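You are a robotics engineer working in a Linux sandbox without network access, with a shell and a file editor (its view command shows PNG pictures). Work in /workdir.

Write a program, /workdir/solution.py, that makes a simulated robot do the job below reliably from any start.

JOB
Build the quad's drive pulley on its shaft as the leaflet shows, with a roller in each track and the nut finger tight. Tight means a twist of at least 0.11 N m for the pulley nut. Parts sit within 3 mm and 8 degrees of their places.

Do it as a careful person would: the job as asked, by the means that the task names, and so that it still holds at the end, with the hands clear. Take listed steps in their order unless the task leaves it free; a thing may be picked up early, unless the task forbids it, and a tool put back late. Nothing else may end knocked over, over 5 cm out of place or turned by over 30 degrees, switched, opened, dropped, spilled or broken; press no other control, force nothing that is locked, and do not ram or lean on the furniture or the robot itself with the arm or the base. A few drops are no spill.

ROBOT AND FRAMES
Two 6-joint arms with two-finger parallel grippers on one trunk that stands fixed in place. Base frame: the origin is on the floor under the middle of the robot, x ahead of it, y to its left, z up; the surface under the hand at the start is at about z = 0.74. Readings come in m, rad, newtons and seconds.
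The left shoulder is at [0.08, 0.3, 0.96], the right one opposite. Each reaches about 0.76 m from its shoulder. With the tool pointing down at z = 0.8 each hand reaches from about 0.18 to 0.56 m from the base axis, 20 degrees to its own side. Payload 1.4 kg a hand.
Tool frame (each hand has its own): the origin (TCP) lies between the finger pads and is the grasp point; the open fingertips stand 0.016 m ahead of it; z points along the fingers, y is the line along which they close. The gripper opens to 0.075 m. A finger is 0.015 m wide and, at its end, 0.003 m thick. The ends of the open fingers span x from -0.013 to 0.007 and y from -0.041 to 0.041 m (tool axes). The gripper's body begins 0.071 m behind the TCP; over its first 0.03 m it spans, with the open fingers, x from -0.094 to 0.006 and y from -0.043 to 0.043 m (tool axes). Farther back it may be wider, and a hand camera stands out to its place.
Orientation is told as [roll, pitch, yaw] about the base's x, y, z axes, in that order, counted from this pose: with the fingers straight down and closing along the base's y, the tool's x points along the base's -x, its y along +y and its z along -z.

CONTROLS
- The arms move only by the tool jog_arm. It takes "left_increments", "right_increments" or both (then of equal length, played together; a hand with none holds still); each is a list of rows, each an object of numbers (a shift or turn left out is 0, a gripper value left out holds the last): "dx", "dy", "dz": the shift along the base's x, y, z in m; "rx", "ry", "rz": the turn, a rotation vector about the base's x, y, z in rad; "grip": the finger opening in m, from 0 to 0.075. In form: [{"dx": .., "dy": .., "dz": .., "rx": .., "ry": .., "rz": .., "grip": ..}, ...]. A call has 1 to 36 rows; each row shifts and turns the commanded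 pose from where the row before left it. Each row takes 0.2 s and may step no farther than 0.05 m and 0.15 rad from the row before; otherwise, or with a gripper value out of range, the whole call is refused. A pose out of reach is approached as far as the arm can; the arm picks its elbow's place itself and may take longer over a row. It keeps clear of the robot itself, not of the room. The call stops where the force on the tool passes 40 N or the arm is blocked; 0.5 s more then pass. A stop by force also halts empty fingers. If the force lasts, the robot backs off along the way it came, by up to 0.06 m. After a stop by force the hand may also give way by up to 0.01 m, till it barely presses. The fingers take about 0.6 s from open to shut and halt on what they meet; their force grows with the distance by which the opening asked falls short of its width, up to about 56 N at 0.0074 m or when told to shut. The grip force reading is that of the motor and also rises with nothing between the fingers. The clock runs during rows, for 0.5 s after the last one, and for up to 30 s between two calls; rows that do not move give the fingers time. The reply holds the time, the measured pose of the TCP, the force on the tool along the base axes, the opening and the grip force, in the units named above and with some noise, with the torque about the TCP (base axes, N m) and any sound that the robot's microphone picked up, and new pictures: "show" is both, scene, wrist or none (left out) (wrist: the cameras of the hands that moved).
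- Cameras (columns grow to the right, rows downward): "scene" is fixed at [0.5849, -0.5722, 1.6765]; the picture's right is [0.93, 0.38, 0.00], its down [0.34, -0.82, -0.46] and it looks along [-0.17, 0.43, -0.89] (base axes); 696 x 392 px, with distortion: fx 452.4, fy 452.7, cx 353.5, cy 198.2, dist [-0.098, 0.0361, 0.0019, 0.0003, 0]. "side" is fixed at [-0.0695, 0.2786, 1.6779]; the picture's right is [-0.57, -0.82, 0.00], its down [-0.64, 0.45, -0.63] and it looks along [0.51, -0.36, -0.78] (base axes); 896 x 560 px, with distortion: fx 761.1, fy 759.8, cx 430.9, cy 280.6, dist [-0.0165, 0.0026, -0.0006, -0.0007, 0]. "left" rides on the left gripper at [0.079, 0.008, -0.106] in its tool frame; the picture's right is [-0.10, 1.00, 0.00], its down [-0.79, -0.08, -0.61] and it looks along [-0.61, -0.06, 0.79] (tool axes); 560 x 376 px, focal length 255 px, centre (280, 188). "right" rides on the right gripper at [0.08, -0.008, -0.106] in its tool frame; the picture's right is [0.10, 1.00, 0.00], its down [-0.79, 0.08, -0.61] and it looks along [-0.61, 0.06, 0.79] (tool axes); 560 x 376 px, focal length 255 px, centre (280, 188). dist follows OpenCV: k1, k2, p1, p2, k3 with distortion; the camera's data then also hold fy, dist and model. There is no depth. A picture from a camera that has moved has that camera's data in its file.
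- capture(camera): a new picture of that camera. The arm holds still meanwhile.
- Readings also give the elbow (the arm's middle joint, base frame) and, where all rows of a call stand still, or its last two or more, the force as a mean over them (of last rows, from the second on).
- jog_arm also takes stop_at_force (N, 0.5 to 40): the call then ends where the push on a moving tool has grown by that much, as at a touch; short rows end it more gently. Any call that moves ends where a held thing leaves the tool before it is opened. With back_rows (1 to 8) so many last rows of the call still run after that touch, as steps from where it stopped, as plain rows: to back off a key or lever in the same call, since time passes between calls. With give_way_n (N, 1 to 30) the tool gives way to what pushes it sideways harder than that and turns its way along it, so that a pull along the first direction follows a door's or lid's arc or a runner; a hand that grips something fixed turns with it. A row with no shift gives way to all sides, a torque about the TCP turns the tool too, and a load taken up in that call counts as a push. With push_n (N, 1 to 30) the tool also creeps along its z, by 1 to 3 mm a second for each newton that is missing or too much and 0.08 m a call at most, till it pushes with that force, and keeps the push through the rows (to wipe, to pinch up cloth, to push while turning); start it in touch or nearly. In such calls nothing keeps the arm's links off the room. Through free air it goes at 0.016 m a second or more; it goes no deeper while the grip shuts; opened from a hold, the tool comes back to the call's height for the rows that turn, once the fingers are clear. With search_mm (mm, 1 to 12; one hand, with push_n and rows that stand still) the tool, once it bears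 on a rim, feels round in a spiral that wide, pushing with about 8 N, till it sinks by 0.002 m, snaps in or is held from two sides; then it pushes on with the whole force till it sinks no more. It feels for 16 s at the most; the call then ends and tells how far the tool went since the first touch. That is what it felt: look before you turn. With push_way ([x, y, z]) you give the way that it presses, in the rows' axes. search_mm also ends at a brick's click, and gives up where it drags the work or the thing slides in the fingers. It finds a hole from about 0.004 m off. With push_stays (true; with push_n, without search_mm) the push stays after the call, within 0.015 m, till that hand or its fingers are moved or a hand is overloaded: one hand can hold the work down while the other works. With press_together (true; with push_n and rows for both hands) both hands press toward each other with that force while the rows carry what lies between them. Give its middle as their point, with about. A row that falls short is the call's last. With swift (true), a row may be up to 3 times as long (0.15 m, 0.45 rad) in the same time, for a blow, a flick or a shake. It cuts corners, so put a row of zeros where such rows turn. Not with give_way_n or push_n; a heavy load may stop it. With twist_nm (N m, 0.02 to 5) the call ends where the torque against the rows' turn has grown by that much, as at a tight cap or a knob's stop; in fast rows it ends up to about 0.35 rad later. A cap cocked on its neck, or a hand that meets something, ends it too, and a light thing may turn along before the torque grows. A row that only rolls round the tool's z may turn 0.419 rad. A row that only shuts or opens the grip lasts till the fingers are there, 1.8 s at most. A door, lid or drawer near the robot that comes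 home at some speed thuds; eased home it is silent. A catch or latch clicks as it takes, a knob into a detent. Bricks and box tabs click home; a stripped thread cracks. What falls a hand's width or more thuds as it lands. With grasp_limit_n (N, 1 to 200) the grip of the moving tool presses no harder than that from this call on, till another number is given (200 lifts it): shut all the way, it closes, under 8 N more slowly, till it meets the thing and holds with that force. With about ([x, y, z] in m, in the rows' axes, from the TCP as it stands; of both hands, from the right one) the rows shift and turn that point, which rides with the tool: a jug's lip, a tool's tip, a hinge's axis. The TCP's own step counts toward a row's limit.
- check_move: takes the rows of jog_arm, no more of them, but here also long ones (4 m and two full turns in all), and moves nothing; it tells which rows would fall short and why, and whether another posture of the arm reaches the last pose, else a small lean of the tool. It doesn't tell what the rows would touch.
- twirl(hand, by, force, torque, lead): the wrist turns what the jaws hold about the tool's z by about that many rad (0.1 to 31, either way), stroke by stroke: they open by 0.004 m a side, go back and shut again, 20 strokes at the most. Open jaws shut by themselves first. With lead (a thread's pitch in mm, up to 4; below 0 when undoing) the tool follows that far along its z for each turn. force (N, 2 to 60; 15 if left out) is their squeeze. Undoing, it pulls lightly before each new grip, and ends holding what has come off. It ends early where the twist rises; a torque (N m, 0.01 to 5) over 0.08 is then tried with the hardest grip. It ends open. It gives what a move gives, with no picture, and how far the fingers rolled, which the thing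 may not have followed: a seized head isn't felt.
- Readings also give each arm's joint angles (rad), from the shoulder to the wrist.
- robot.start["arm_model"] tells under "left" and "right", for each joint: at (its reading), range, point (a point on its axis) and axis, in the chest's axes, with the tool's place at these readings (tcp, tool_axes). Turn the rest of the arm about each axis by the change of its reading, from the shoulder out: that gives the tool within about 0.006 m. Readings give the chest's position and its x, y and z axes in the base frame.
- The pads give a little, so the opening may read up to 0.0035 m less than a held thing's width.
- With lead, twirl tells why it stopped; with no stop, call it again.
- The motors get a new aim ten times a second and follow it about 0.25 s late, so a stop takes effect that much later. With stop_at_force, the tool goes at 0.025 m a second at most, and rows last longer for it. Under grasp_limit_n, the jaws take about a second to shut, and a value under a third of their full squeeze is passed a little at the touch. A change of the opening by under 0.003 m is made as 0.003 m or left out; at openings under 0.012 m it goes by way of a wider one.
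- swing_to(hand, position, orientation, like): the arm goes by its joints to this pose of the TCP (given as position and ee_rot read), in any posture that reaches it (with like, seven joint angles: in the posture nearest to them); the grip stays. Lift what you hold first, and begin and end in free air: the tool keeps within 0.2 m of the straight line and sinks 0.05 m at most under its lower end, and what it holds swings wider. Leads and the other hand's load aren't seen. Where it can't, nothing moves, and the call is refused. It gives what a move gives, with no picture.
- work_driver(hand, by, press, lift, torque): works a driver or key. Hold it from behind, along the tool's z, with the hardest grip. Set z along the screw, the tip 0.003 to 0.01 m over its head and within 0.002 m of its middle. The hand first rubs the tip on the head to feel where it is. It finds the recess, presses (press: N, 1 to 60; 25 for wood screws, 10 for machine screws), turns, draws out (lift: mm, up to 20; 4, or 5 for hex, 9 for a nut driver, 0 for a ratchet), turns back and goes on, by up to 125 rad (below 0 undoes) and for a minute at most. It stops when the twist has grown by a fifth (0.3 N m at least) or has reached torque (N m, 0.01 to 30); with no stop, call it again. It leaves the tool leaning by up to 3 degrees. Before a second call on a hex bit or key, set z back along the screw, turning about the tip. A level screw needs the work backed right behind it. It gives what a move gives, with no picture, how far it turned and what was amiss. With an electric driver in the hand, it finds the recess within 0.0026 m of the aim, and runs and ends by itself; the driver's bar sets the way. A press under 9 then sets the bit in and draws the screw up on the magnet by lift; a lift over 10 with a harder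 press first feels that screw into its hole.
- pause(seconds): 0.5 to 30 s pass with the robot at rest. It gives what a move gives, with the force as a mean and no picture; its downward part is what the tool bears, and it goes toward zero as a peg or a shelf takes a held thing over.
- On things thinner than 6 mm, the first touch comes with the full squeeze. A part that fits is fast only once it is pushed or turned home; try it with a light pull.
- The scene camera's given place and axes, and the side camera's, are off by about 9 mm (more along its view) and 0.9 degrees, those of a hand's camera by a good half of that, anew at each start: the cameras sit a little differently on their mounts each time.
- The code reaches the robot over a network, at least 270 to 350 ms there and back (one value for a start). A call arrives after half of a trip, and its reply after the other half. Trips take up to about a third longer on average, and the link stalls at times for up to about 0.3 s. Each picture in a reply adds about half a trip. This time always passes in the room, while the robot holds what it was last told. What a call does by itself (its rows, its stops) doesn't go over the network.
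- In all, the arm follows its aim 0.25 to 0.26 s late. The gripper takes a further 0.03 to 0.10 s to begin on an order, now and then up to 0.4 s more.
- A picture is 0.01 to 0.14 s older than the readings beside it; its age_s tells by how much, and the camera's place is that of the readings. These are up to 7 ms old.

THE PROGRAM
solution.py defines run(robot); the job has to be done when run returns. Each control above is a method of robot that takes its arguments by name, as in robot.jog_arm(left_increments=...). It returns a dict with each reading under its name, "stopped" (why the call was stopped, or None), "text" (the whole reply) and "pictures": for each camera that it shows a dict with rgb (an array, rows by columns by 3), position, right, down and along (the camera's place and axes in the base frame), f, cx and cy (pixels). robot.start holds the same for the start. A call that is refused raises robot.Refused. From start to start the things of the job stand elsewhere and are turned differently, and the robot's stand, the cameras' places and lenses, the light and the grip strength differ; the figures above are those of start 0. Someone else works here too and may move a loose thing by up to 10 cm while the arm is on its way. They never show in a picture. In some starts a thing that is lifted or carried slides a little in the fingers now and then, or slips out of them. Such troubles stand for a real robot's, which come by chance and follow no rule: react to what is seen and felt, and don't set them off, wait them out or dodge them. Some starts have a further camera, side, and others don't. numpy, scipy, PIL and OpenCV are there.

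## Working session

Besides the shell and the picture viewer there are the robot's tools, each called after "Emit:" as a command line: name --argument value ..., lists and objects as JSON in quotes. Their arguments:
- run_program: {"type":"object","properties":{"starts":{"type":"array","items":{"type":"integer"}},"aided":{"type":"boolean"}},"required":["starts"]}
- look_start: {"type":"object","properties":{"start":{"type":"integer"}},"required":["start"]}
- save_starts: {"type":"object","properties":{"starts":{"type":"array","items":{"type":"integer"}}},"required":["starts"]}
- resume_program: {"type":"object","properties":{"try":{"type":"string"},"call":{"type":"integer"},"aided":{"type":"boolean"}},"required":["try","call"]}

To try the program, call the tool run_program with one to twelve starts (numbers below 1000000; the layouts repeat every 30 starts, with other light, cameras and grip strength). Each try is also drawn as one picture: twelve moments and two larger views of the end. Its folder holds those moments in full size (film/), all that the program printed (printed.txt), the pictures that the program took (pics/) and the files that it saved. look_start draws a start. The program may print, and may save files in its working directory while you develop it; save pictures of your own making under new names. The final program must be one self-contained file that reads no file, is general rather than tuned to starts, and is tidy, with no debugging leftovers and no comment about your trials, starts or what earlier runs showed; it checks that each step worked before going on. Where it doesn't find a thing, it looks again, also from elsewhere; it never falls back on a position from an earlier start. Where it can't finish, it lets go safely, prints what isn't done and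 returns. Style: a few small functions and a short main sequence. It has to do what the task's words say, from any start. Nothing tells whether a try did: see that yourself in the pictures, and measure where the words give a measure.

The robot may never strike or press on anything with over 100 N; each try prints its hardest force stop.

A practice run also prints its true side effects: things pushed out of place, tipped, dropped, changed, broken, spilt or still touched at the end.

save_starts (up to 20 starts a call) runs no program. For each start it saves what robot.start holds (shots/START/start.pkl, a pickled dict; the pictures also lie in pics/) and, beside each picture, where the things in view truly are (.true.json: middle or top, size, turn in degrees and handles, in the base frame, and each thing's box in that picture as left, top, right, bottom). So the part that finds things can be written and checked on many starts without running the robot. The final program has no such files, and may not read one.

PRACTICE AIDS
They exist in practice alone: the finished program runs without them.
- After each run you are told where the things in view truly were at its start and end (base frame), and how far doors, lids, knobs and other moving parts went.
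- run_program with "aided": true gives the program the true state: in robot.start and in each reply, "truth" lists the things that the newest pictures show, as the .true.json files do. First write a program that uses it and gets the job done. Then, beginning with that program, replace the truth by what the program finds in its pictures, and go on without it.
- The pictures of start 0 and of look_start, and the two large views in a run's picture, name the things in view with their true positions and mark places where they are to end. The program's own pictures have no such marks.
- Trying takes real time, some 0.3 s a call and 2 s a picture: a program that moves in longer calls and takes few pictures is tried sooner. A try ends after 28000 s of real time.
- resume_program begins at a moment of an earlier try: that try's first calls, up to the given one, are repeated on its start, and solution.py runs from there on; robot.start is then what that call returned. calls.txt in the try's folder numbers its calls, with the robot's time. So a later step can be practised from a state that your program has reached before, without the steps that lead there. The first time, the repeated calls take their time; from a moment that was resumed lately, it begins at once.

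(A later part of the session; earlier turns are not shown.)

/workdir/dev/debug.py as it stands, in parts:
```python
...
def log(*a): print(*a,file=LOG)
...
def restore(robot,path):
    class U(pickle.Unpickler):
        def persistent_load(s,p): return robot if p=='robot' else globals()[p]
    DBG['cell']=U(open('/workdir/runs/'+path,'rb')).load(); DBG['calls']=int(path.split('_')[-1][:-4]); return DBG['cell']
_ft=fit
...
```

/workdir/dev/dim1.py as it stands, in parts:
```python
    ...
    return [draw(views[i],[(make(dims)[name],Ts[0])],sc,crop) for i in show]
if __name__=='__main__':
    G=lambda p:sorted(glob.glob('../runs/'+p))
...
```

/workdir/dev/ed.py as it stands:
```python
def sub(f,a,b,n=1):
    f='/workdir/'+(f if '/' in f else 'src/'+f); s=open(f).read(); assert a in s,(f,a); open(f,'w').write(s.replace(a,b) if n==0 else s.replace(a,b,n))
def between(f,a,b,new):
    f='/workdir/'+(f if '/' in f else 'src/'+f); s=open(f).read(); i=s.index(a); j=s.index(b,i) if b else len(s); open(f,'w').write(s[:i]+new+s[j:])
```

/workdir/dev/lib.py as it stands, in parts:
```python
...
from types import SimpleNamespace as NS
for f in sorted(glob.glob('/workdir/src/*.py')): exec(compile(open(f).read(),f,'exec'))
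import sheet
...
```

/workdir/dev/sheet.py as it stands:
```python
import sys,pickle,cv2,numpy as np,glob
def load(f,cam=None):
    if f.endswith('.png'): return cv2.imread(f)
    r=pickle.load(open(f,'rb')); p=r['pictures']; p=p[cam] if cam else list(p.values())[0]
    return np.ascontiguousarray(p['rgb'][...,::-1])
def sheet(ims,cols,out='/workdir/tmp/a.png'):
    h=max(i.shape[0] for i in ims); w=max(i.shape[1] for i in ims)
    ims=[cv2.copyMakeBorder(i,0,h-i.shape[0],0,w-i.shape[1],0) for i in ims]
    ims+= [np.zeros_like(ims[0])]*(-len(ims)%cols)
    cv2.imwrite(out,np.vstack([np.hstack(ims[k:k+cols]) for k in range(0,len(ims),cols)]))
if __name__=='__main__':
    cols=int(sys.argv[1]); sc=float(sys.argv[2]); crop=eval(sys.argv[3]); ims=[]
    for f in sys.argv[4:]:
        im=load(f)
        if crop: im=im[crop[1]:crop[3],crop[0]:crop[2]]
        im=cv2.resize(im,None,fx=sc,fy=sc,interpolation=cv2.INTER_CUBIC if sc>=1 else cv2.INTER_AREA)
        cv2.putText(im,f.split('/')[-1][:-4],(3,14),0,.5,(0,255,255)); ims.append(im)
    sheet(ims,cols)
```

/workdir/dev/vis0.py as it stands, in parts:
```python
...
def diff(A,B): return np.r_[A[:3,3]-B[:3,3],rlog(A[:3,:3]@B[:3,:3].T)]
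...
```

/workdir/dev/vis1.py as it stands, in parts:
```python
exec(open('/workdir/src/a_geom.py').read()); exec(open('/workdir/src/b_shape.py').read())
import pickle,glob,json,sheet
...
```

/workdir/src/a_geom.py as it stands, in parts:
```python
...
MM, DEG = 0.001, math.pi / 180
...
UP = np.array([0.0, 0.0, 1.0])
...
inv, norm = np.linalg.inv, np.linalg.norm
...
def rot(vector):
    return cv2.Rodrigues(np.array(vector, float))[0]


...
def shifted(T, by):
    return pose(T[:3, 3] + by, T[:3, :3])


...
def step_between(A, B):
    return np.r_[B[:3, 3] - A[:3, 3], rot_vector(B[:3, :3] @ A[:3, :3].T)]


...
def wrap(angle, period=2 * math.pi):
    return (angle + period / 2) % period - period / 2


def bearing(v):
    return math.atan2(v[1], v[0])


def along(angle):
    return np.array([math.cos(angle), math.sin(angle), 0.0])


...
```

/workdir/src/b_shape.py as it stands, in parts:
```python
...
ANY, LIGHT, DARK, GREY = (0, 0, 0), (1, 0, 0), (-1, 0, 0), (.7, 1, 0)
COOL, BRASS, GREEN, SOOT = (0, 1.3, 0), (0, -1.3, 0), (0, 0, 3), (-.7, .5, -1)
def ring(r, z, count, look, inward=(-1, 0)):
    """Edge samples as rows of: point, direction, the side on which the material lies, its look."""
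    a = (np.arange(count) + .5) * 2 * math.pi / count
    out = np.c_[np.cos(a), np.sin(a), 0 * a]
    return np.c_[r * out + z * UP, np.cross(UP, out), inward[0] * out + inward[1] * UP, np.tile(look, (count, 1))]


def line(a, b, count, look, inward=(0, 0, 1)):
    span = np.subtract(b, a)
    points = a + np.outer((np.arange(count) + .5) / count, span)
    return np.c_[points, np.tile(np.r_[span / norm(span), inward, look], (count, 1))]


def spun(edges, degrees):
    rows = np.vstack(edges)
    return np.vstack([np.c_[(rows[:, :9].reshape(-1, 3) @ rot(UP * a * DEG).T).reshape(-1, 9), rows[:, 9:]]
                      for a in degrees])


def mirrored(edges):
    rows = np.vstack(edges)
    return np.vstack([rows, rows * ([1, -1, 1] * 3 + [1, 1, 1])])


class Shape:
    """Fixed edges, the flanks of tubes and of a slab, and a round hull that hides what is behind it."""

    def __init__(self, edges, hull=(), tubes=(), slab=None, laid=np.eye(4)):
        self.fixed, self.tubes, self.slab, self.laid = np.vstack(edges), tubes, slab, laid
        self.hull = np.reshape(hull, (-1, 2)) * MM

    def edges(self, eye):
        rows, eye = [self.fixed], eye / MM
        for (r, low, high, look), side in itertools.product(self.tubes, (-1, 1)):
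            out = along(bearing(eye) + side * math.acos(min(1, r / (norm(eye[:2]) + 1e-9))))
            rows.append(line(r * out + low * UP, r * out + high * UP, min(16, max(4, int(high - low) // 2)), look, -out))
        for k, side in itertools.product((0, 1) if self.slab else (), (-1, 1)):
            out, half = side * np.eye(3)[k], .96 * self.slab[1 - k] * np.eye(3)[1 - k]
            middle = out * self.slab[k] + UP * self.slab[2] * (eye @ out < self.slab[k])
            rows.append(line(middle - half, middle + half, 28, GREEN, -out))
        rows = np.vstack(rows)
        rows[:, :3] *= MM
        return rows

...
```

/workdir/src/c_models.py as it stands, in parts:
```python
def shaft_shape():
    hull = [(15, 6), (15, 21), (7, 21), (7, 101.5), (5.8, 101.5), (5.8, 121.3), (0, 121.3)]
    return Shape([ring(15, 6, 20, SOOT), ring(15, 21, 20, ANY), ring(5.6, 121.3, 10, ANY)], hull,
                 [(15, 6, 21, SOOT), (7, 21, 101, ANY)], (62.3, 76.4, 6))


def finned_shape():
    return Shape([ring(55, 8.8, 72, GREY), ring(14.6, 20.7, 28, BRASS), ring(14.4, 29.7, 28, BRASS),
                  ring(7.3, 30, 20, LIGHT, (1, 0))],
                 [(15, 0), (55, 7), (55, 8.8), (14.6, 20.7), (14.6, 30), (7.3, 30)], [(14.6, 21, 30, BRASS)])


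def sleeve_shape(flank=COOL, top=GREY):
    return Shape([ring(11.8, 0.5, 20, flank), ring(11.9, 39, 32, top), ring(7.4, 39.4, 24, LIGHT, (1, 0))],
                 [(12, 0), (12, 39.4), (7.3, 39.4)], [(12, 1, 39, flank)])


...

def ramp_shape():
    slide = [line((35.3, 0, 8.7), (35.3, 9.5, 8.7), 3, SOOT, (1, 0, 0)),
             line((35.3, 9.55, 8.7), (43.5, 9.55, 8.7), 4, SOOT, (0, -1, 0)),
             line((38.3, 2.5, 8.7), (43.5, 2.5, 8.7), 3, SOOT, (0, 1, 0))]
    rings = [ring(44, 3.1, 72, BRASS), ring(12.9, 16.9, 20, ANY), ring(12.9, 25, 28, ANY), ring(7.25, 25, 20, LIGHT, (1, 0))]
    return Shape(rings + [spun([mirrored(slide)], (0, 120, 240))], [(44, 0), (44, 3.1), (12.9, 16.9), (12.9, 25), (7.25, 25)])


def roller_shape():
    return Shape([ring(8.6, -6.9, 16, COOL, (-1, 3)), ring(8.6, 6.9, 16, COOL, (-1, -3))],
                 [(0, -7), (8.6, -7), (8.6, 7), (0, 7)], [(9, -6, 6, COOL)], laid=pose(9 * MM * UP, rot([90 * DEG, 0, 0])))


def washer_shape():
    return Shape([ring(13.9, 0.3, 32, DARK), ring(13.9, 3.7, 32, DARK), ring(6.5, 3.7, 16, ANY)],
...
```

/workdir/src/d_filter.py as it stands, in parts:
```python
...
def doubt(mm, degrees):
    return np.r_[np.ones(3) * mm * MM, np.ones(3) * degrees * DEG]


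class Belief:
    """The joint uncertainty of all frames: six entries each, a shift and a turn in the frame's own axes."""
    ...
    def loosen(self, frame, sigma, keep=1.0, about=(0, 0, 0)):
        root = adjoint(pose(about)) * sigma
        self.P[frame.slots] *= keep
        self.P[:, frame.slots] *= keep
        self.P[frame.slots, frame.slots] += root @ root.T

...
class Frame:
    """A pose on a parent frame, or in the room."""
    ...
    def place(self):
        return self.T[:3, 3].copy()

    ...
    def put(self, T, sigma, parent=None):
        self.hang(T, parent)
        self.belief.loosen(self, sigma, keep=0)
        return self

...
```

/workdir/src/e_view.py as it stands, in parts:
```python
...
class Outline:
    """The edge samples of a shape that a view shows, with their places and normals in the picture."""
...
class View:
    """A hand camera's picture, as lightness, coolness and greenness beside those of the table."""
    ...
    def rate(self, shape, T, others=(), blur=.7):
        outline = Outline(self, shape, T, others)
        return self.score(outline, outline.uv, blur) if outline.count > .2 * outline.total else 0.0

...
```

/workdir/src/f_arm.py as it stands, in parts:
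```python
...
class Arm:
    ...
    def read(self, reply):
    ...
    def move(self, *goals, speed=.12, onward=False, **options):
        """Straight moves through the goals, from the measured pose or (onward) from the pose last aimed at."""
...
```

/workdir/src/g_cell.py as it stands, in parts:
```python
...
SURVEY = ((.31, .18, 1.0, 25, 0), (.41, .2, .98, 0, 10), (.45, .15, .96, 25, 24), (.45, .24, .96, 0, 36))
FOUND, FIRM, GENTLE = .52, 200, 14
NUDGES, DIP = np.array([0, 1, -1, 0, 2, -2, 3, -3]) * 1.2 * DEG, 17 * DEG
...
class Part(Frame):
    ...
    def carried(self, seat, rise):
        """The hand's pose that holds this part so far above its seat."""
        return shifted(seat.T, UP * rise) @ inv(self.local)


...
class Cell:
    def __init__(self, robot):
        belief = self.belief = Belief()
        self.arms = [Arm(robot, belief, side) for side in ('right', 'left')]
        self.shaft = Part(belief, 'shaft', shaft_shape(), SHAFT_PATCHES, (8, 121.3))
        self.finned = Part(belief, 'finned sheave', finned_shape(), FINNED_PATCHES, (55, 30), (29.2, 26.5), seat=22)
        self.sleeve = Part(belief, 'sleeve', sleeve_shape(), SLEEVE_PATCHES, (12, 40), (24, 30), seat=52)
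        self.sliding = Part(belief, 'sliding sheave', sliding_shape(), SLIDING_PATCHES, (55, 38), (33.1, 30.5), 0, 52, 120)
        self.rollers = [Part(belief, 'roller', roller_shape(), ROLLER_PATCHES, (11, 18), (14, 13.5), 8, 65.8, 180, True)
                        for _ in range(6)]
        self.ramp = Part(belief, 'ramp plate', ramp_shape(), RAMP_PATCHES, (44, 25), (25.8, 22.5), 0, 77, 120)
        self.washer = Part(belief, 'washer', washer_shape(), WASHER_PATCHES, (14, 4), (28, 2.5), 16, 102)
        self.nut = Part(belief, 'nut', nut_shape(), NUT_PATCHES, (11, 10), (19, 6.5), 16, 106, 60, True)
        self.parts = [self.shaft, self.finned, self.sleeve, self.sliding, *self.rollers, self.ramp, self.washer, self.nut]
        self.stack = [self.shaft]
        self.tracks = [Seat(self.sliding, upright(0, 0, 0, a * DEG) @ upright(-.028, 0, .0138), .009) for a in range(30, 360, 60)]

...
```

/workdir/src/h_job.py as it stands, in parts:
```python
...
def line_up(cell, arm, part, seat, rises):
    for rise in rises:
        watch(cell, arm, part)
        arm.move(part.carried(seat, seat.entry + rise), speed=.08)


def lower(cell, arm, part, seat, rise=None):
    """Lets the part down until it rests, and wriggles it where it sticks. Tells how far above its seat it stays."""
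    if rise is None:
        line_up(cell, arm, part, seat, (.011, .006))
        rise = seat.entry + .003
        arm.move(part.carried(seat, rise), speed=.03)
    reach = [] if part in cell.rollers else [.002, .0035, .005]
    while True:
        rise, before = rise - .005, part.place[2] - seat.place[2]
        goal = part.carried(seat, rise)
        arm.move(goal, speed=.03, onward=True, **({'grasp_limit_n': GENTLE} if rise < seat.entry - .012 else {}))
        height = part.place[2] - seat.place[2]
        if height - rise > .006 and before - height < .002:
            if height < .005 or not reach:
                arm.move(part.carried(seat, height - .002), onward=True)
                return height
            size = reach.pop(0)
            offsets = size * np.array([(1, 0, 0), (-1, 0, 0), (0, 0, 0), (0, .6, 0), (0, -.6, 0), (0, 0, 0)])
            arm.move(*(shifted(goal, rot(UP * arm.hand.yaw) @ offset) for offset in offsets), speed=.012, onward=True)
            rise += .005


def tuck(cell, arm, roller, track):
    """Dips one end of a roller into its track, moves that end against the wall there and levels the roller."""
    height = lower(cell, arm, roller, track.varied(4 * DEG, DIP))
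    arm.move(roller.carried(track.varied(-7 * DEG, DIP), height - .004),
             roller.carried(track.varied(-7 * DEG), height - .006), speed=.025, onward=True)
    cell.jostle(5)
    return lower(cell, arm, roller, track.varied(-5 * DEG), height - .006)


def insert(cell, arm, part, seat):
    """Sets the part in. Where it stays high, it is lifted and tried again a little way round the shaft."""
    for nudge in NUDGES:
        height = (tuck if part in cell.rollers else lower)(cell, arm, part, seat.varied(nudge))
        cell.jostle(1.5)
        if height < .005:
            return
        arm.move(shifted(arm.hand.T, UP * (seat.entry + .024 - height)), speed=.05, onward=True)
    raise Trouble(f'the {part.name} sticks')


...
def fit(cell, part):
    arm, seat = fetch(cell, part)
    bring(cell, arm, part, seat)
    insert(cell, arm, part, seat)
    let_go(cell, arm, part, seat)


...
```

View /workdir/tmp/a.png

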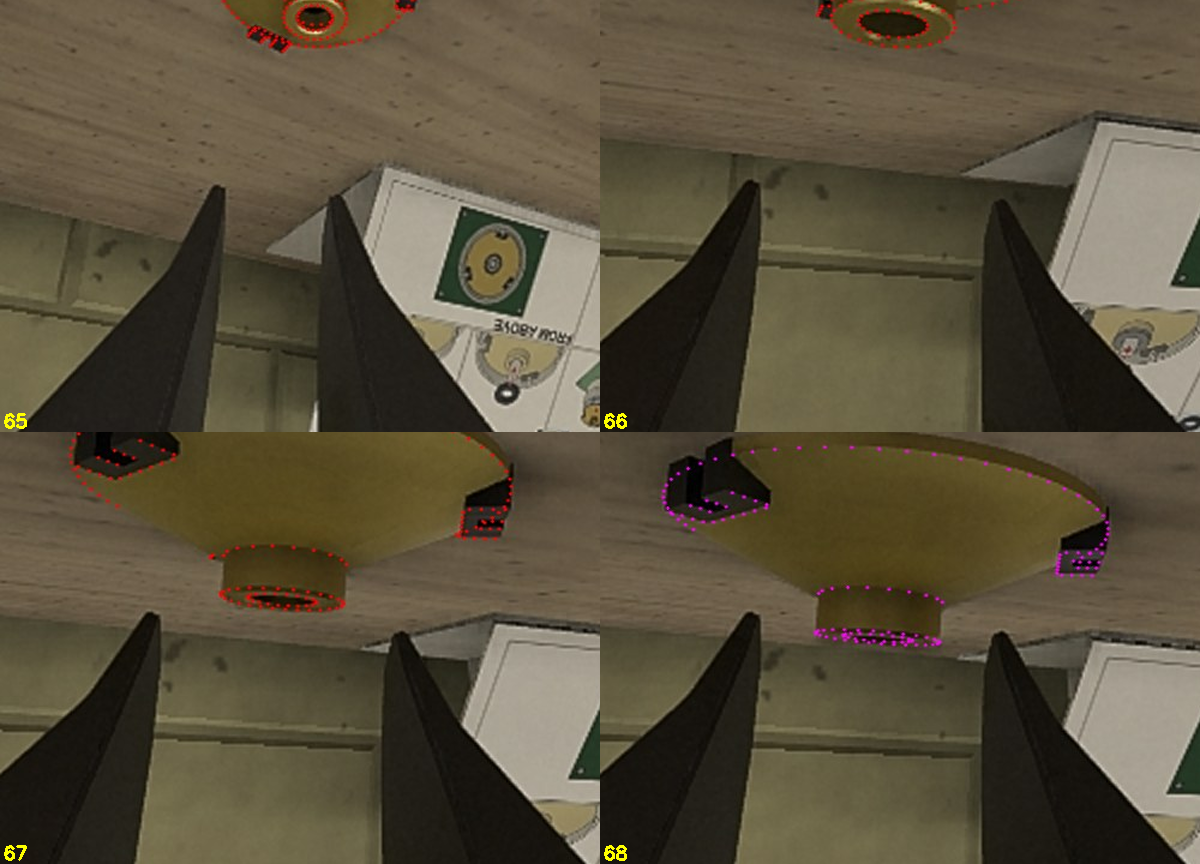

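```bash
cd /workdir && cat dev/lib.py | head -20; PYTHONPATH=dev python - <<'E'
from ed import *
between('b_shape.py','        for (r, low, high, look), side in','        for k, side in','''        for (r0, z0, r1, z1, look), side in itertools.product(self.cones, (-1, 1)):
            touch = (r0 + (r1 - r0) * (eye[2] - z0) / (z1 - z0)) / (norm(eye[:2]) + 1e-9)
            if abs(touch) < .9:
                out = along(bearing(eye) + side * math.acos(touch))
                count = int(np.clip(math.hypot(r1 - r0, z1 - z0) / 2, 4, 16))
                rows.append(line(r0 * out + z0 * UP, r1 * out + z1 * UP, count, look, -out))
''')
sub('b_shape.py','tubes=()','cones=()')
sub('b_shape.py','self.fixed, self.tubes, self.slab, self.laid = np.vstack(edges), tubes, slab, laid','self.fixed, self.cones, self.slab, self.laid = np.vstack(edges), cones, slab, laid')
sub('b_shape.py','flanks of tubes','flanks of cones')
sub('c_models.py','[(15, 6, 21, SOOT), (7, 21, 101, ANY)], (62.3, 76.4, 6))','[(15, 6, 15, 21, SOOT), (7, 21, 7, 100, ANY)], (61.7, 75.6, 6))')
sub('c_models.py','(7, 101.5), (5.8, 101.5), (5.8, 121.3), (0, 121.3)','(7, 100.5), (5.8, 100.5), (5.8, 120.2), (0, 120.2)')
sub('c_models.py','ring(5.6, 121.3, 10, ANY)','ring(5.6, 120.2, 10, ANY)')
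sub('g_cell.py','(8, 121.3)','(8, 120.2)')
sub('c_models.py','[(14.6, 21, 30, BRASS)]','[(14.6, 21, 14.6, 30, BRASS)]')
sub('c_models.py','[(12, 1, 39, flank)]','[(12, 1, 12, 39, flank)]')
sub('c_models.py','[(9, -6, 6, COOL)]','[(9, -6, 9, 6, COOL)]')
between('c_models.py','def ramp_shape','def roller_shape','''def ramp_shape():
    slide = [line((35.3, 0, 8.7), (35.3, 9.5, 8.7), 3, SOOT, (1, 0, 0)),
             line((35.3, 9.55, 8.7), (43.5, 9.55, 8.7), 4, SOOT, (0, -1, 0)),
             line((38.3, 2.5, 8.7), (43.5, 2.5, 8.7), 3, ANY),
             line((43.5, 9.55, 3.5), (43.5, 9.55, 8.5), 3, SOOT, (0, -1, 0)),
             line((43.5, 2.5, 0), (43.5, 2.5, 8.5), 4, ANY)]
    rim = np.vstack([ring(44, 0, 72, BRASS, (-1, 1)), ring(44, 3.1, 72, BRASS)])
    rim = rim[abs(wrap(np.arctan2(rim[:, 1], rim[:, 0]), 120 * DEG)) > 14 * DEG]
    rings = [rim, ring(12.9, 25, 28, ANY), ring(7.25, 25, 20, ANY)]
    return Shape(rings + [spun([mirrored(slide)], (0, 120, 240))], [(44, 0), (44, 3.1), (12.9, 16.9), (12.9, 25), (7.25, 25)],
                 [(36, 6.65, 12.9, 16.9, BRASS), (12.9, 17, 12.9, 25, BRASS)])


''')
E
cat > dev/dm.py <<'E'
"""dm.py RUN crop cols scale n... : overlay + refit of the dumped part with the present model"""
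import sys,glob,pickle,types
exec(''.join(open(f).read() for f in sorted(glob.glob('/workdir/src/*.py'))))
sys.path.insert(0,'/workdir/dev'); import sheet
np.set_printoptions(suppress=True,precision=1,linewidth=200)
SH={'shaft':shaft_shape,'finned sheave':finned_shape,'sleeve':sleeve_shape,'sliding sheave':sliding_shape,'ramp plate':ramp_shape,'roller':roller_shape,'washer':washer_shape,'nut':nut_shape}
def load(run,n):
    d=pickle.load(open(glob.glob(f'/workdir/runs/{run}*')[0]+f'/d{int(n):03d}.pkl','rb')); B=Belief()
    rgb=cv2.imdecode(d['png'],1); arm=types.SimpleNamespace(camera=Frame(B).put(d['cam'],doubt(0,0)),table_colour=d['table'],fingers_known=False)
    free=np.unpackbits(d['free'])[:376*560].reshape(376,560)
    er=cv2.erode; cv2.erode=lambda *a,**k: free
    v=View(dict(f=d['f'],cx=d['c'][0]+.5,cy=d['c'][1]+.5,rgb=rgb),arm); cv2.erode=er
    bodies=[]
    for name,T in d['all']: b=Frame(B,SH[name]()).put(T,doubt(0,0)); b.name=name; bodies.append(b)
    return d,rgb,v,B,bodies
def draw(v,rgb,bs,others,crop,sc):
    im=cv2.resize(np.ascontiguousarray(rgb[crop[1]:crop[3],crop[0]:crop[2],::-1]),None,fx=sc,fy=sc,interpolation=cv2.INTER_CUBIC); im=cv2.convertScaleAbs(im,alpha=1.4)
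    for b in bs:
        for p in Outline(v,b.shape,b.T,[o for o in others if o is not b]).uv: cv2.circle(im,tuple((((p-crop[:2]+.5)*sc-.5)*16).astype(int)),15,(0,0,255),-1,cv2.LINE_AA,4)
    return im
if __name__=='__main__':
    run,crop,cols,sc,name=sys.argv[1],eval(sys.argv[2]),int(sys.argv[3]),float(sys.argv[4]),sys.argv[5]; ims=[]
    for n in sys.argv[6:]:
        d,rgb,v,B,bodies=load(run,n); c=[b for b in bodies if name in b.name]; b=min(c,key=lambda b:norm(b.place-d['cam'][:3,3]-.12*d['cam'][:3,2])); T=b.T; oth=[o for o in bodies if o is not b]
        r0=v.rate(b.shape,T,oth); B.loosen(b,doubt(1,1)); ok=v.fit([b],bodies)
        st=step_between(T,b.T)/doubt(1,1); h=bearing(d['cam'][:3,2]); R=rot(-UP*h)
        print(n,d['who'],f'{r0:.2f} -> {v.rate(b.shape,b.T,oth):.2f}',bool(ok),'fwd/left/up',R@st[:3],'deg',R@st[3:]); ims.append(draw(v,rgb,[b],bodies,crop,sc))
    sheet.sheet(ims,cols)
E
python dev/dm.py 023 "(170,50,410,205)" 2 2.6 ramp 67 68
```

```text
import glob,pickle,json,time
from types import SimpleNamespace as NS
for f in sorted(glob.glob('/workdir/src/*.py')): exec(compile(open(f).read(),f,'exec'))
import sheet
np.set_printoptions(suppress=True,linewidth=200,precision=2)
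G=lambda p:sorted(glob.glob('/workdir/runs/'+p))
L=lambda f:pickle.load(open(f,'rb'))
def draw(v,rgb,bodies,others=(),sc=2,crop=None):
    im=cv2.resize(np.ascontiguousarray(rgb[...,::-1]),None,fx=sc,fy=sc,interpolation=cv2.INTER_CUBIC)
    for b in bodies:
        o=Outline(v,b.shape,b.T,[x for x in others if x is not b])
        for p in o.uv: cv2.circle(im,tuple((((p+.5)*sc-.5)*16).astype(int)),14,(0,0,255),-1,cv2.LINE_AA,4)
    cs,_=cv2.findContours(cv2.resize(v.free,None,fx=sc,fy=sc,interpolation=0),cv2.RETR_LIST,cv2.CHAIN_APPROX_SIMPLE); cv2.drawContours(im,cs,-1,(120,120,0),1)
    return im if crop is None else im[crop[1]*sc:crop[3]*sc,crop[0]*sc:crop[2]*sc]
def truths(i):
    out={}
    for f in glob.glob(f'/workdir/shots/{i}/pics/*.true.json'):
        for t in json.load(open(f))['things']: out[(t['name'],*t['centre'])]=t
    return list(out.values())
67 _r/take 0.28 -> 0.30 True fwd/left/up [0.2 0.1 0.2] deg [ 0.2 -0.  -0.1]
68 _r/take 0.25 -> 0.27 True fwd/left/up [ 0.1 -0.   0.4] deg [ 0.6 -0.5  0. ]
```

View /workdir/tmp/a.png

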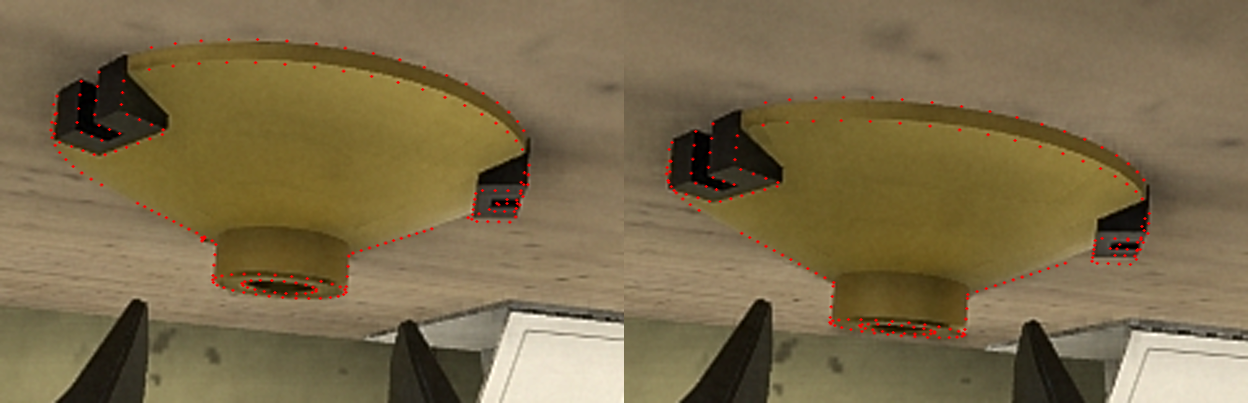

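```bash
cd /workdir && PYTHONPATH=dev python - <<'E'
from ed import *
sub('c_models.py','line((43.5, 9.55, 3.5), (43.5, 9.55, 8.5), 3, SOOT','line((43.5, 9.55, 0), (43.5, 9.55, 8.5), 4, SOOT')
sub('dev/debug.py',"DBG['calls']=int(path.split('_')[-1][:-4]); return DBG['cell']","""DBG['calls']=int(path.split('_')[-1][:-4]); c=DBG['cell']
    for p in c.parts: p.shape=globals()[p.name.split()[0]+'_shape'](*[ANY,ANY]*(p is c.sleeve and p in c.stack))
    for a in c.arms: a.fingers.shape=None
    return c""")
E
dev/rs 023 ramp 9
```

```text
1135 solution.py
023_start4 482
482 686.3 s jog_arm
```

Emit:
resume_program --try "023_start4" --call 482 --aided true

```text
start 4: the program ran to its end; ended at 973 s after 200 calls; force stops 0; side effects: cv ramp is still touched; picture: runs/024_start4/film.png
truly, at the start (base frame, m): finned sheave middle [0.341, 0.144, 0.755], turned 167.0 degrees; pulley sleeve middle [0.581, 0.346, 0.76], turned 115.0 degrees; sliding sheave middle [0.614, 0.235, 0.759], turned -114.0 degrees; roller weight middle [0.455, -0.031, 0.757], turned 0.0 degrees; roller weight middle [0.455, -0.075, 0.757], turned 0.0 degrees; roller weight middle [0.455, -0.119, 0.757], turned 0.0 degrees; roller weight middle [0.499, -0.031, 0.757], turned 0.0 degrees; roller weight middle [0.499, -0.075, 0.757], turned 0.0 degrees; roller weight middle [0.499, -0.119, 0.757], turned 0.0 degrees; ramp plate middle [0.642, -0.013, 0.752], turned -32.0 degrees; pulley washer middle [0.468, -0.197, 0.758], turned -90.0 degrees; pulley nut middle [0.468, -0.253, 0.761], turned -90.0 degrees
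truly, at the end (base frame, m): finned sheave middle [0.498, 0.1, 0.777], turned 167.0 degrees; pulley sleeve middle [0.498, 0.1, 0.812], turned 121.0 degrees; sliding sheave middle [0.498, 0.1, 0.811], turned 165.0 degrees; roller weight middle [0.505, 0.075, 0.815], turned 105.0 degrees; roller weight middle [0.48, 0.082, 0.815], turned -136.0 degrees; roller weight middle [0.491, 0.125, 0.815], turned -75.0 degrees; roller weight middle [0.523, 0.094, 0.815], turned -15.0 degrees; roller weight middle [0.516, 0.119, 0.815], turned -135.0 degrees; roller weight middle [0.472, 0.107, 0.815], turned 165.0 degrees; ramp plate middle [0.498, 0.101, 0.895], turned 41.0 degrees; pulley washer middle [0.468, -0.197, 0.758], turned -90.0 degrees; pulley nut middle [0.468, -0.253, 0.761], turned -90.0 degrees; pulley leaflet middle [0.837, 0.322, 0.873], turned -87.0 degrees
<run_path>.Trouble: the ramp plate sticks
```

```bash
cd /workdir && cat > dev/lc <<'E'
#!/bin/bash
# lc RUN from to(lines) : compact log
f=$(ls -d /workdir/runs/$1*)/log.txt
sed -n "/$2/,\$p" $f | grep -v '^    \|Traceback\|^  File' | sed -E 's/_r\///; s/insert\///; s/^([0-9]+) [0-9]+s /\1 /; s/lag\[([^ ]*) ([^ ]*) ([^ ]*) [^]]*\]/L[\1 \2 \3]/; s/ (fin|sle) -?[0-9.]+ \|//g; s/ Tz-?0.0[0-9]//; s/-0\.0\b/0/g; s/\b0\.0\b/0/g' | sed -n "${3:-1,60}p" | cut -c1-200
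E
chmod +x dev/lc; dev/lc 024 'PLAN' 6,48
```

```text
  v3 c489 take: ram 0.30 [641.0 -7.5 740.3] l0.1 y-1.4 err[-1.0 5.5 0.8] t0 y-32.0
490 r take/travel d[0.8 -0.3 -9.1] L[1.0 0.2 2.7] Fz-1 g48.2/0 
  v4 c491 take: ram 0.27 [641.0 -7.6 740.3] l0.1 y-1.4 err[-1.0 5.3 0.8] t0 y-32.0
492 r take/settle d[-0.7 -1.9 -5.2] L[-0.3 0.9 -0.6] Fz2 g48.2/0 
493 r take/settle d[0.3 -0.8 0.6] L[0 -0.1 -0.6] Fz0 g48.2/0 
494 r take d[0 0 0] L[-0.5 -0.3 0] Fz1 g24.8/57 
495 r take d[0 0 29.9] L[-9.0 -5.2 -24.5] Fz-2 g24.8/57 ramp[135.1 -118.1 5.5] 3.2 
  v5 c496 take/watch: ram 0.25 [134.9 -118.3 4.4] l3.5 y-1.8 err[-0.8 4.9 0.7] t3 y-32.0
497 r bring/travel d[0.2 0.1 145.7] L[4.0 2.1 3.5] Fz-3 g24.8/57 ramp[139.0 -117.0 154.1] 3.0 
498 r bring/travel d[-67.6 19.6 -0.9]rz62 L[-0.3 -0.7 9.3] Fz-1 g24.8/57 ramp[68.1 -89.6 160.2] 1.9 
  v6 c499 line_up/watch: sli 0.46 y-48.1 err[-3.5 2.7 1.2] t0 y161.0 | ram 0.24 [66.9 -87.5 159.9] l2.1 y60.7 err[-1.2 3.0 0.2] t2 y30.0
500 r bring/line_up d[-64.7 87.9 -11.2]rz11 L[1.9 -2.9 0] Fz-2 g24.8/57 ramp[2.3 -3.4 148.8] 0.9 
  v7 c501 line_up/watch: sli 0.49 y-48.0 err[-3.6 2.5 1.2] t0 y161.0 | ram 0.25 [2.7 -4.6 147.7] l1.0 y71.6 err[-2.6 3.0 0] t1 y41.0
502 r bring/line_up d[-3.2 4.5 -7.1] L[-0.2 0 -0.4] Fz-0 g24.8/57 ramp[-0.3 -0.3 140.3] 0.3 
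  v8 c503 line_up/watch: sli 0.47 y-48.0 err[-3.6 2.4 1.2] t0 y161.0 | ram 0.23 [0 -0.9 139.7] l0.6 y72.0 err[-2.6 2.8 0] t1 y42.0
504 r lower/line_up d[-0.1 0.3 -6.1] L[1.4 -0.6 -2.7] Fz-1 g24.8/57 ramp[1.5 -0.9 131.0] 0.1 
  v9 c505 line_up/watch: sli 0.45 y-48.0 err[-3.6 2.4 1.2] t0 y161.0 | ram 0.23 [0.5 -0.3 131.0] l0.2 y71.9 err[-3.1 2.4 0.3] t1 y41.0
506 r lower/line_up d[-0.4 -0.1 -2.3] L[0.3 -0.2 0.4] Fz-2 g24.8/57 ramp[0.5 -0.5 129.1] 0.2 
507 r lower d[-0.3 0.2 -3.4] L[0 0.5 -0.4] Fz-1 g24.8/57 ramp[0.1 0.5 125.4] 0.4 
508 r lower d[0 0 -5.0] L[-0.1 -0.7 0.3] Fz-3 g24.8/57 ramp[0 -0.6 121.1] 0.5 
509 r lower d[0 0 -5.0] L[0.4 2.2 6.5] Fz-1 g24.8/57 ramp[0.7 2.5 122.4] 0.9 
510 r lower d[0 0 0] L[-0.2 1.2 3.4] Fz-1 g24.8/57 ramp[-0.1 1.4 119.2] 0.7 
511 r lower d[0 0 0] L[-0.2 1.1 3.1] Fz-2 g24.8/57 ramp[-0.1 1.3 118.9] 0.7 
512 r lower d[0 0 -5.0] L[0.6 1.8 6.7] Fz-0 g24.8/57 ramp[0.8 2.0 117.5] 0.9 
513 r lower d[0 0 0] L[-0.4 0.9 2.1] Fz-1 g24.8/57 ramp[-0.4 0.9 112.9] 0.6 
514 r lower d[0 0 0] L[-0.4 0.9 2.1] Fz-1 g24.8/57 ramp[-0.4 0.9 112.9] 0.6 
515 r lower d[0 0 -5.0] L[-0.7 1.7 5.6] Fz-1 g25.4/15 ramp[-0.6 1.8 111.4] 0.7 
516 r lower d[0 0 -5.0] L[-1.3 1.2 5.9] Fz-0 g25.4/15 ramp[-1.2 1.3 106.7] 0.7 
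517 r lower d[0 0 -5.0] L[-0.2 1.6 8.3] Fz1 g25.4/14 ramp[-0.1 1.7 104.1] 0.7 
518 r lower d[0 0 -5.0] L[0 2.0 12.5] Fz2 g25.4/15 ramp[0.1 2.3 103.4] 1.0 
519 r lower d[0 0 0] L[-0.5 0.7 2.6] Fz-1 g25.4/15 ramp[-0.6 0.8 93.4] 0.7 
520 r lower d[0 0 0] L[-0.5 0.7 2.6] Fz-0 g25.4/14 ramp[-0.6 0.8 93.3] 0.7 
521 r lower d[0 0 -5.0] L[-0.3 0.8 5.5] Fz1 g25.4/14 ramp[-0.3 0.9 91.3] 0.7 
522 r lower d[0 0 -5.0] L[-0.4 1.5 7.0] Fz-1 g25.4/15 ramp[-0.2 1.7 87.8] 0.9 
523 r lower d[0 0 -5.0] L[0.1 1.1 10.1] Fz1 g25.4/15 ramp[0.3 1.3 85.9] 0.9 
524 r lower d[0 0 8.2] L[-0.9 1.2 2.0] Fz-2 g25.4/14 ramp[-0.9 1.4 86.0] 0.8 
525 r insert d[-0.8 1.3 62.7] L[0.9 -0.3 -5.8] Fz-5 g25.4/15 ramp[-0.2 1.1 141.1] 0.8 
  v10 c526 line_up/watch: sli 0.50 y-47.3 err[-3.7 2.3 1.2] t0 y162.0 | ram 0.20 [-0.3 2.5 143.2] l1.7 y73.3 err[-2.9 2.7 0.5] t3 y42.0
527 r lower/line_up d[0.5 -1.9 -9.2] L[-1.4 0.2 7.7] Fz-3 g25.4/14 ramp[-1.2 0.1 141.6] 0.8 
  v11 c528 line_up/watch: sli 0.50 y-47.3 err[-3.8 2.2 1.2] t0 y162.0 | ram 0.20 [-1.3 -0.5 142.2] l0.7 y74.2 err[-2.9 3.0 0.6] t4 y43.0
529 r lower/line_up d[1.1 0.4 -13.5] L[-0.9 -0.2 0.5] Fz-1 g25.4/14 ramp[-1.4 -0.5 129.2] 0.6 
530 r lower d[0.9 0.2 -3.5] L[0.9 0.7 -1.0] Fz-4 Tz0.10 g25.4/14 ramp[0.9 0.2 124.7] 0.2 
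531 r lower d[0 0 -5.0] L[1.0 0.1 0] Fz-1 g25.4/14 ramp[1.1 -0.4 120.8] 0.3 
```

```bash
cd /workdir && grep -B3 'r _r/insert d' runs/024_start4/log.txt | grep -v '^--' | sed -E 's/_r\///; s/insert\///; s/^([0-9]+) [0-9]+s /\1 /; s/ Tz-?0.0[0-9]//' | awk 'NR%4==1 || NR%4==2' | cut -c1-140; grep 'line_up/watch' runs/024_start4/log.txt | sed 's/.*| sli/sli/; s/err\[[^]]*\]//g' | awk 'NR%2==0'; dev/vs '024*' "(150,70,430,290)" 2 1.1 9 11
```

```text
522 r lower d[-0.0 -0.0 -5.0] lag[-0.4 1.5 7.0 0.7 -0.4 0.2] Fz-1 g25.4/15 ramp[-0.2 1.7 87.8] 0.9 
523 r lower d[-0.0 -0.0 -5.0] lag[0.1 1.1 10.1 0.7 -0.4 0.2] Fz1 g25.4/15 ramp[0.3 1.3 85.9] 0.9 
545 r lower d[-0.0 -0.0 -0.0] lag[-0.2 1.0 11.2 0.5 0.2 0.0] Fz3 g25.4/15 ramp[-0.5 0.9 87.0] 0.7 
546 r lower d[-0.0 -0.0 -0.0] lag[-0.2 0.9 11.0 0.5 0.2 0.0] Fz3 g25.4/14 ramp[-0.5 0.8 86.8] 0.7 
568 r lower d[-0.0 -0.0 -5.0] lag[0.2 -0.5 5.9 0.5 0.2 -0.1] Fz1 g25.4/14 ramp[-0.1 -0.7 86.6] 0.7 
569 r lower d[-0.0 -0.0 -5.0] lag[0.5 -0.6 10.6 0.5 0.2 -0.1] Fz3 g25.4/15 ramp[0.1 -0.7 86.3] 0.7 
591 r lower d[-0.0 0.0 -0.0] lag[-1.0 0.8 10.6 0.8 0.7 0.6] Fz3 g25.4/15 ramp[-1.8 0.8 86.3] 1.2 
592 r lower d[-0.0 0.0 -0.0] lag[-1.0 0.7 10.5 1.0 0.6 0.6] Fz3 g25.4/14 ramp[-1.8 0.8 86.2] 1.3 
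613 r lower d[-0.0 -0.0 -5.0] lag[-0.7 0.1 5.3 0.8 -0.2 -0.0] Fz-1 g25.4/14 ramp[-1.0 -0.1 91.1] 0.9 
614 r lower d[-0.0 0.0 -5.0] lag[-0.2 -0.5 8.3 0.8 -0.3 0.0] Fz0 g25.4/14 ramp[-0.4 -0.7 89.1] 0.9 
634 r lower d[-0.0 -0.0 -0.0] lag[-1.0 -0.4 3.8 -0.1 0.0 -0.0] Fz-0 g25.4/15 ramp[-1.4 -1.1 94.4] 0.1 
635 r lower d[-0.0 -0.0 -5.0] lag[-1.0 -0.6 6.8 0.1 -0.1 -0.1] Fz1 g25.4/15 ramp[-1.3 -1.3 92.6] 0.2 
656 r lower d[-0.0 -0.0 -5.0] lag[0.1 -0.9 3.3 0.6 0.3 0.6] Fz1 g25.4/15 ramp[-0.4 -1.2 88.9] 0.8 
657 r lower d[-0.0 0.0 -5.0] lag[-0.2 -0.8 7.2 0.8 0.4 0.7] Fz2 g25.4/14 ramp[-0.8 -1.0 87.9] 1.0 
679 r lower d[0.0 -0.0 -0.0] lag[0.0 0.7 15.1 0.8 -0.2 -0.1] Fz2 g25.4/14 ramp[-0.3 0.5 91.0] 1.0 
680 r lower d[0.0 -0.0 -0.0] lag[0.0 0.5 14.7 0.8 -0.1 -0.0] Fz3 g25.4/15 ramp[-0.3 0.4 90.5] 1.0 
sli 0.49 y-48.0  t0 y161.0 | ram 0.25 [2.7 -4.6 147.7] l1.0 y71.6  t1 y41.0
sli 0.45 y-48.0  t0 y161.0 | ram 0.23 [0.5 -0.3 131.0] l0.2 y71.9  t1 y41.0
sli 0.50 y-47.3  t0 y162.0 | ram 0.20 [-1.3 -0.5 142.2] l0.7 y74.2  t4 y43.0
sli 0.45 y-46.0  t0 y163.0 | ram 0.20 [-1.3 -0.2 136.4] l0.3 y73.0  t4 y42.0
sli 0.47 y-46.4  t0 y162.0 | ram 0.22 [0.0 0.1 142.5] l0.8 y73.1  t3 y42.0
sli 0.47 y-46.3  t0 y163.0 | ram 0.23 [-1.8 -0.4 136.2] l0.6 y76.2  t4 y45.0
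sli 0.46 y-45.8  t0 y163.0 | ram 0.24 [0.1 -2.0 136.7] l0.4 y72.6  t4 y41.0
sli 0.43 y-46.2  t0 y163.0 | ram 0.23 [-0.5 3.1 145.5] l0.7 y77.2  t4 y46.0
sli 0.45 y-43.6  t0 y165.0 | ram 0.25 [2.7 -3.9 136.6] l0.4 y73.0  t4 y41.0
```

View /workdir/tmp/a.png

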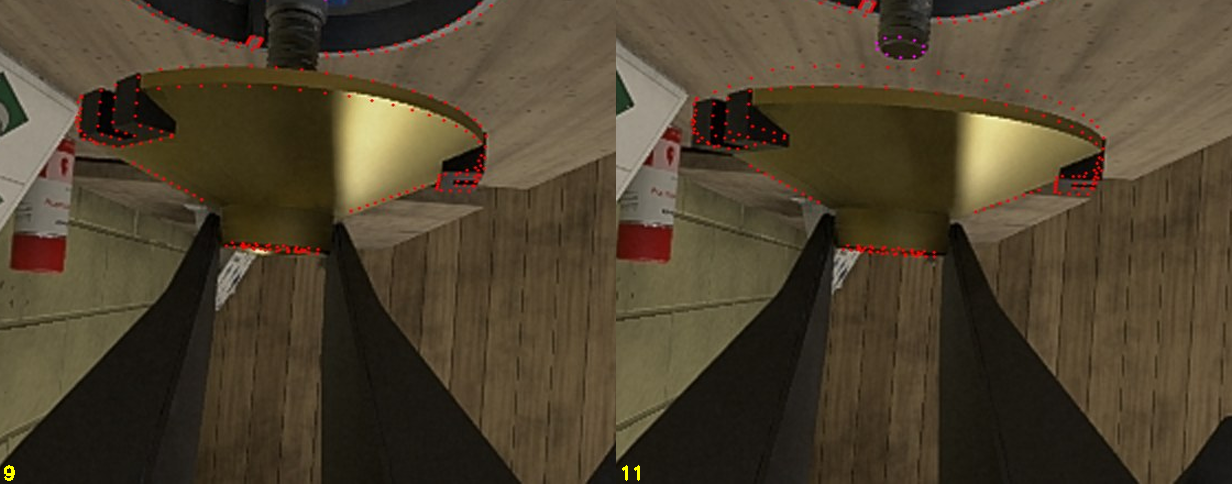

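```bash
cd /workdir && cat > solution.py <<'E'
import numpy as np
def run(robot):
    def st(tag):
        r=robot.jog_arm(right_increments=[{}],show='both'); print(tag,r['right_position'],r['right_contact_force'],[(t['name'][:4],t['centre'],t['tilt'],t['yaw'],t['foot_top_z']) for t in r['truth'] if 'ramp' in t['name'] or 'slid' in t['name']])
    st('start')
    for size in (.003,.005,.007):
        pts=[(0,0)]+[(size*s*np.cos(a),size*s*np.sin(a)) for a in np.radians([0,90,45,135]) for s in (1,-1)]+[(0,0)]
        rows=[dict(dx=d[0]/3,dy=d[1]/3) for d in np.diff(pts,axis=0) for _ in range(3)]
        robot.jog_arm(right_increments=rows); st(size)
E
```

```text
(no output)
```

Emit:
resume_program --try "024_start4" --call 523 --aided true

```text
start 4: the program ran to its end; ended at 772 s after 7 calls; force stops 0; side effects: cv ramp is still touched; picture: runs/025_start4/film.png
truly, at the start (base frame, m): finned sheave middle [0.341, 0.144, 0.755], turned 167.0 degrees; pulley sleeve middle [0.581, 0.346, 0.76], turned 115.0 degrees; sliding sheave middle [0.614, 0.235, 0.759], turned -114.0 degrees; roller weight middle [0.455, -0.031, 0.757], turned 0.0 degrees; roller weight middle [0.455, -0.075, 0.757], turned 0.0 degrees; roller weight middle [0.455, -0.119, 0.757], turned 0.0 degrees; roller weight middle [0.499, -0.031, 0.757], turned 0.0 degrees; roller weight middle [0.499, -0.075, 0.757], turned 0.0 degrees; roller weight middle [0.499, -0.119, 0.757], turned 0.0 degrees; ramp plate middle [0.642, -0.013, 0.752], turned -32.0 degrees; pulley washer middle [0.468, -0.197, 0.758], turned -90.0 degrees; pulley nut middle [0.468, -0.253, 0.761], turned -90.0 degrees
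truly, at the end (base frame, m): finned sheave middle [0.498, 0.1, 0.777], turned 167.0 degrees; pulley sleeve middle [0.498, 0.1, 0.812], turned 121.0 degrees; sliding sheave middle [0.498, 0.1, 0.811], turned 162.0 degrees; roller weight middle [0.504, 0.073, 0.815], turned 102.0 degrees; roller weight middle [0.479, 0.082, 0.815], turned -139.0 degrees; roller weight middle [0.493, 0.125, 0.815], turned -78.0 degrees; roller weight middle [0.522, 0.092, 0.815], turned -18.0 degrees; roller weight middle [0.517, 0.117, 0.815], turned -138.0 degrees; roller weight middle [0.473, 0.108, 0.815], turned 162.0 degrees; ramp plate middle [0.498, 0.1, 0.831], turned 42.0 degrees; pulley washer middle [0.468, -0.197, 0.758], turned -90.0 degrees; pulley nut middle [0.468, -0.253, 0.761], turned -90.0 degrees; pulley leaflet middle [0.837, 0.322, 0.873], turned -87.0 degrees
start [0.4953, 0.089, 0.8609] [-0.9, -0.9, 1.5] [('slid', [0.499, 0.101, 0.811], 0, 161.0, [0.792, 0.83]), ('ramp', [0.498, 0.101, 0.839], 3, 42.0, [0.823, 0.854])]
0.003 [0.495, 0.0892, 0.8608] [-0.6, -2.1, -0.5] [('slid', [0.499, 0.101, 0.811], 0, 161.0, [0.792, 0.83]), ('ramp', [0.498, 0.101, 0.839], 3, 42.0, [0.823, 0.854])]
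0.005 [0.4952, 0.0886, 0.8603] [-1.0, -1.5, 0.1] [('slid', [0.499, 0.1, 0.811], 0, 162.0, [0.792, 0.83]), ('ramp', [0.498, 0.1, 0.838], 3, 42.0, [0.822, 0.854])]
0.007 [0.4952, 0.0885, 0.8537] [0.6, -0.6, -0.2] [('slid', [0.498, 0.1, 0.811], 0, 162.0, [0.792, 0.83]), ('ramp', [0.498, 0.1, 0.831], 2, 42.0, [0.816, 0.846])]
```

```bash
cd /workdir && PYTHONPATH=dev python - <<'E'
from ed import *
between('h_job.py','def lower(','def tuck(','''def wriggle(arm, goal, count):
    """Shakes the hand along a cross, wider with each try."""
    size, heading = min(.003 + .002 * count, .009), arm.hand.yaw + count * 45 * DEG
    corners = [shifted(goal, size * along(heading + a * DEG)) for a in (0, 180, 90, 270)]
    arm.move(*corners[:2], goal, *corners[2:], goal, speed=.015, onward=True)


def lower(cell, arm, part, seat, rise=None):
    """Lets the part down until it rests, and wriggles it where it sticks. Tells how far above its seat it stays."""
    if rise is None:
        line_up(cell, arm, part, seat, (.011, .006))
        rise = seat.entry + .003
        arm.move(part.carried(seat, rise), speed=.03)
    stalls = []
    while True:
        rise, before = rise - .005, part.place[2] - seat.place[2]
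        goal, guided = part.carried(seat, rise), part.height > .028 and rise < seat.entry - .012
        arm.move(goal, speed=.03, onward=True, **({'grasp_limit_n': GENTLE} if guided else {}))
        height = part.place[2] - seat.place[2]
        if height - rise > .007 and before - height < .002:
            count = sum(stall < height + .004 for stall in stalls)
            if height < SEATED or count == 5 or part in cell.rollers:
                arm.move(part.carried(seat, height - .002), onward=True)
                return height
            wriggle(arm, goal, count)
            stalls.append(height)
            rise += .005


''')
sub('h_job.py','''        if height < .005:
            return
''','''        if height < SEATED:
            return
        cell.belief.loosen(part, doubt((1, 1, 1.5), 3), about=UP * part.grip)
''')
sub('g_cell.py','FOUND, FIRM, GENTLE = .52, 200, 14','FOUND, FIRM, GENTLE, SEATED = .52, 200, 14, .006')
E
dev/rs 023 ramp 9
```

```text
1143 solution.py
023_start4 482
482 686.3 s jog_arm
```

Emit:
resume_program --try "023_start4" --call 482 --aided true

```text
start 4: the program ran to its end; ended at 845 s after 98 calls; force stops 0; side effects: none; picture: runs/026_start4/film.png
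truly, at the start (base frame, m): finned sheave middle [0.341, 0.144, 0.755], turned 167.0 degrees; pulley sleeve middle [0.581, 0.346, 0.76], turned 115.0 degrees; sliding sheave middle [0.614, 0.235, 0.759], turned -114.0 degrees; roller weight middle [0.455, -0.031, 0.757], turned 0.0 degrees; roller weight middle [0.455, -0.075, 0.757], turned 0.0 degrees; roller weight middle [0.455, -0.119, 0.757], turned 0.0 degrees; roller weight middle [0.499, -0.031, 0.757], turned 0.0 degrees; roller weight middle [0.499, -0.075, 0.757], turned 0.0 degrees; roller weight middle [0.499, -0.119, 0.757], turned 0.0 degrees; ramp plate middle [0.642, -0.013, 0.752], turned -32.0 degrees; pulley washer middle [0.468, -0.197, 0.758], turned -90.0 degrees; pulley nut middle [0.468, -0.253, 0.761], turned -90.0 degrees
truly, at the end (base frame, m): finned sheave middle [0.498, 0.1, 0.777], turned 167.0 degrees; pulley sleeve middle [0.498, 0.1, 0.812], turned 120.0 degrees; sliding sheave middle [0.498, 0.1, 0.811], turned 162.0 degrees; roller weight middle [0.503, 0.074, 0.815], turned 102.0 degrees; roller weight middle [0.478, 0.082, 0.815], turned -139.0 degrees; roller weight middle [0.493, 0.125, 0.815], turned -78.0 degrees; roller weight middle [0.522, 0.092, 0.815], turned -19.0 degrees; roller weight middle [0.518, 0.117, 0.815], turned -138.0 degrees; roller weight middle [0.473, 0.108, 0.815], turned 162.0 degrees; ramp plate middle [0.498, 0.1, 0.83], turned 41.0 degrees; pulley washer middle [0.499, 0.101, 0.845], turned -58.0 degrees; pulley nut middle [0.468, -0.253, 0.761], turned -90.0 degrees
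<run_path>.Trouble: the washer does not sit at its place
```

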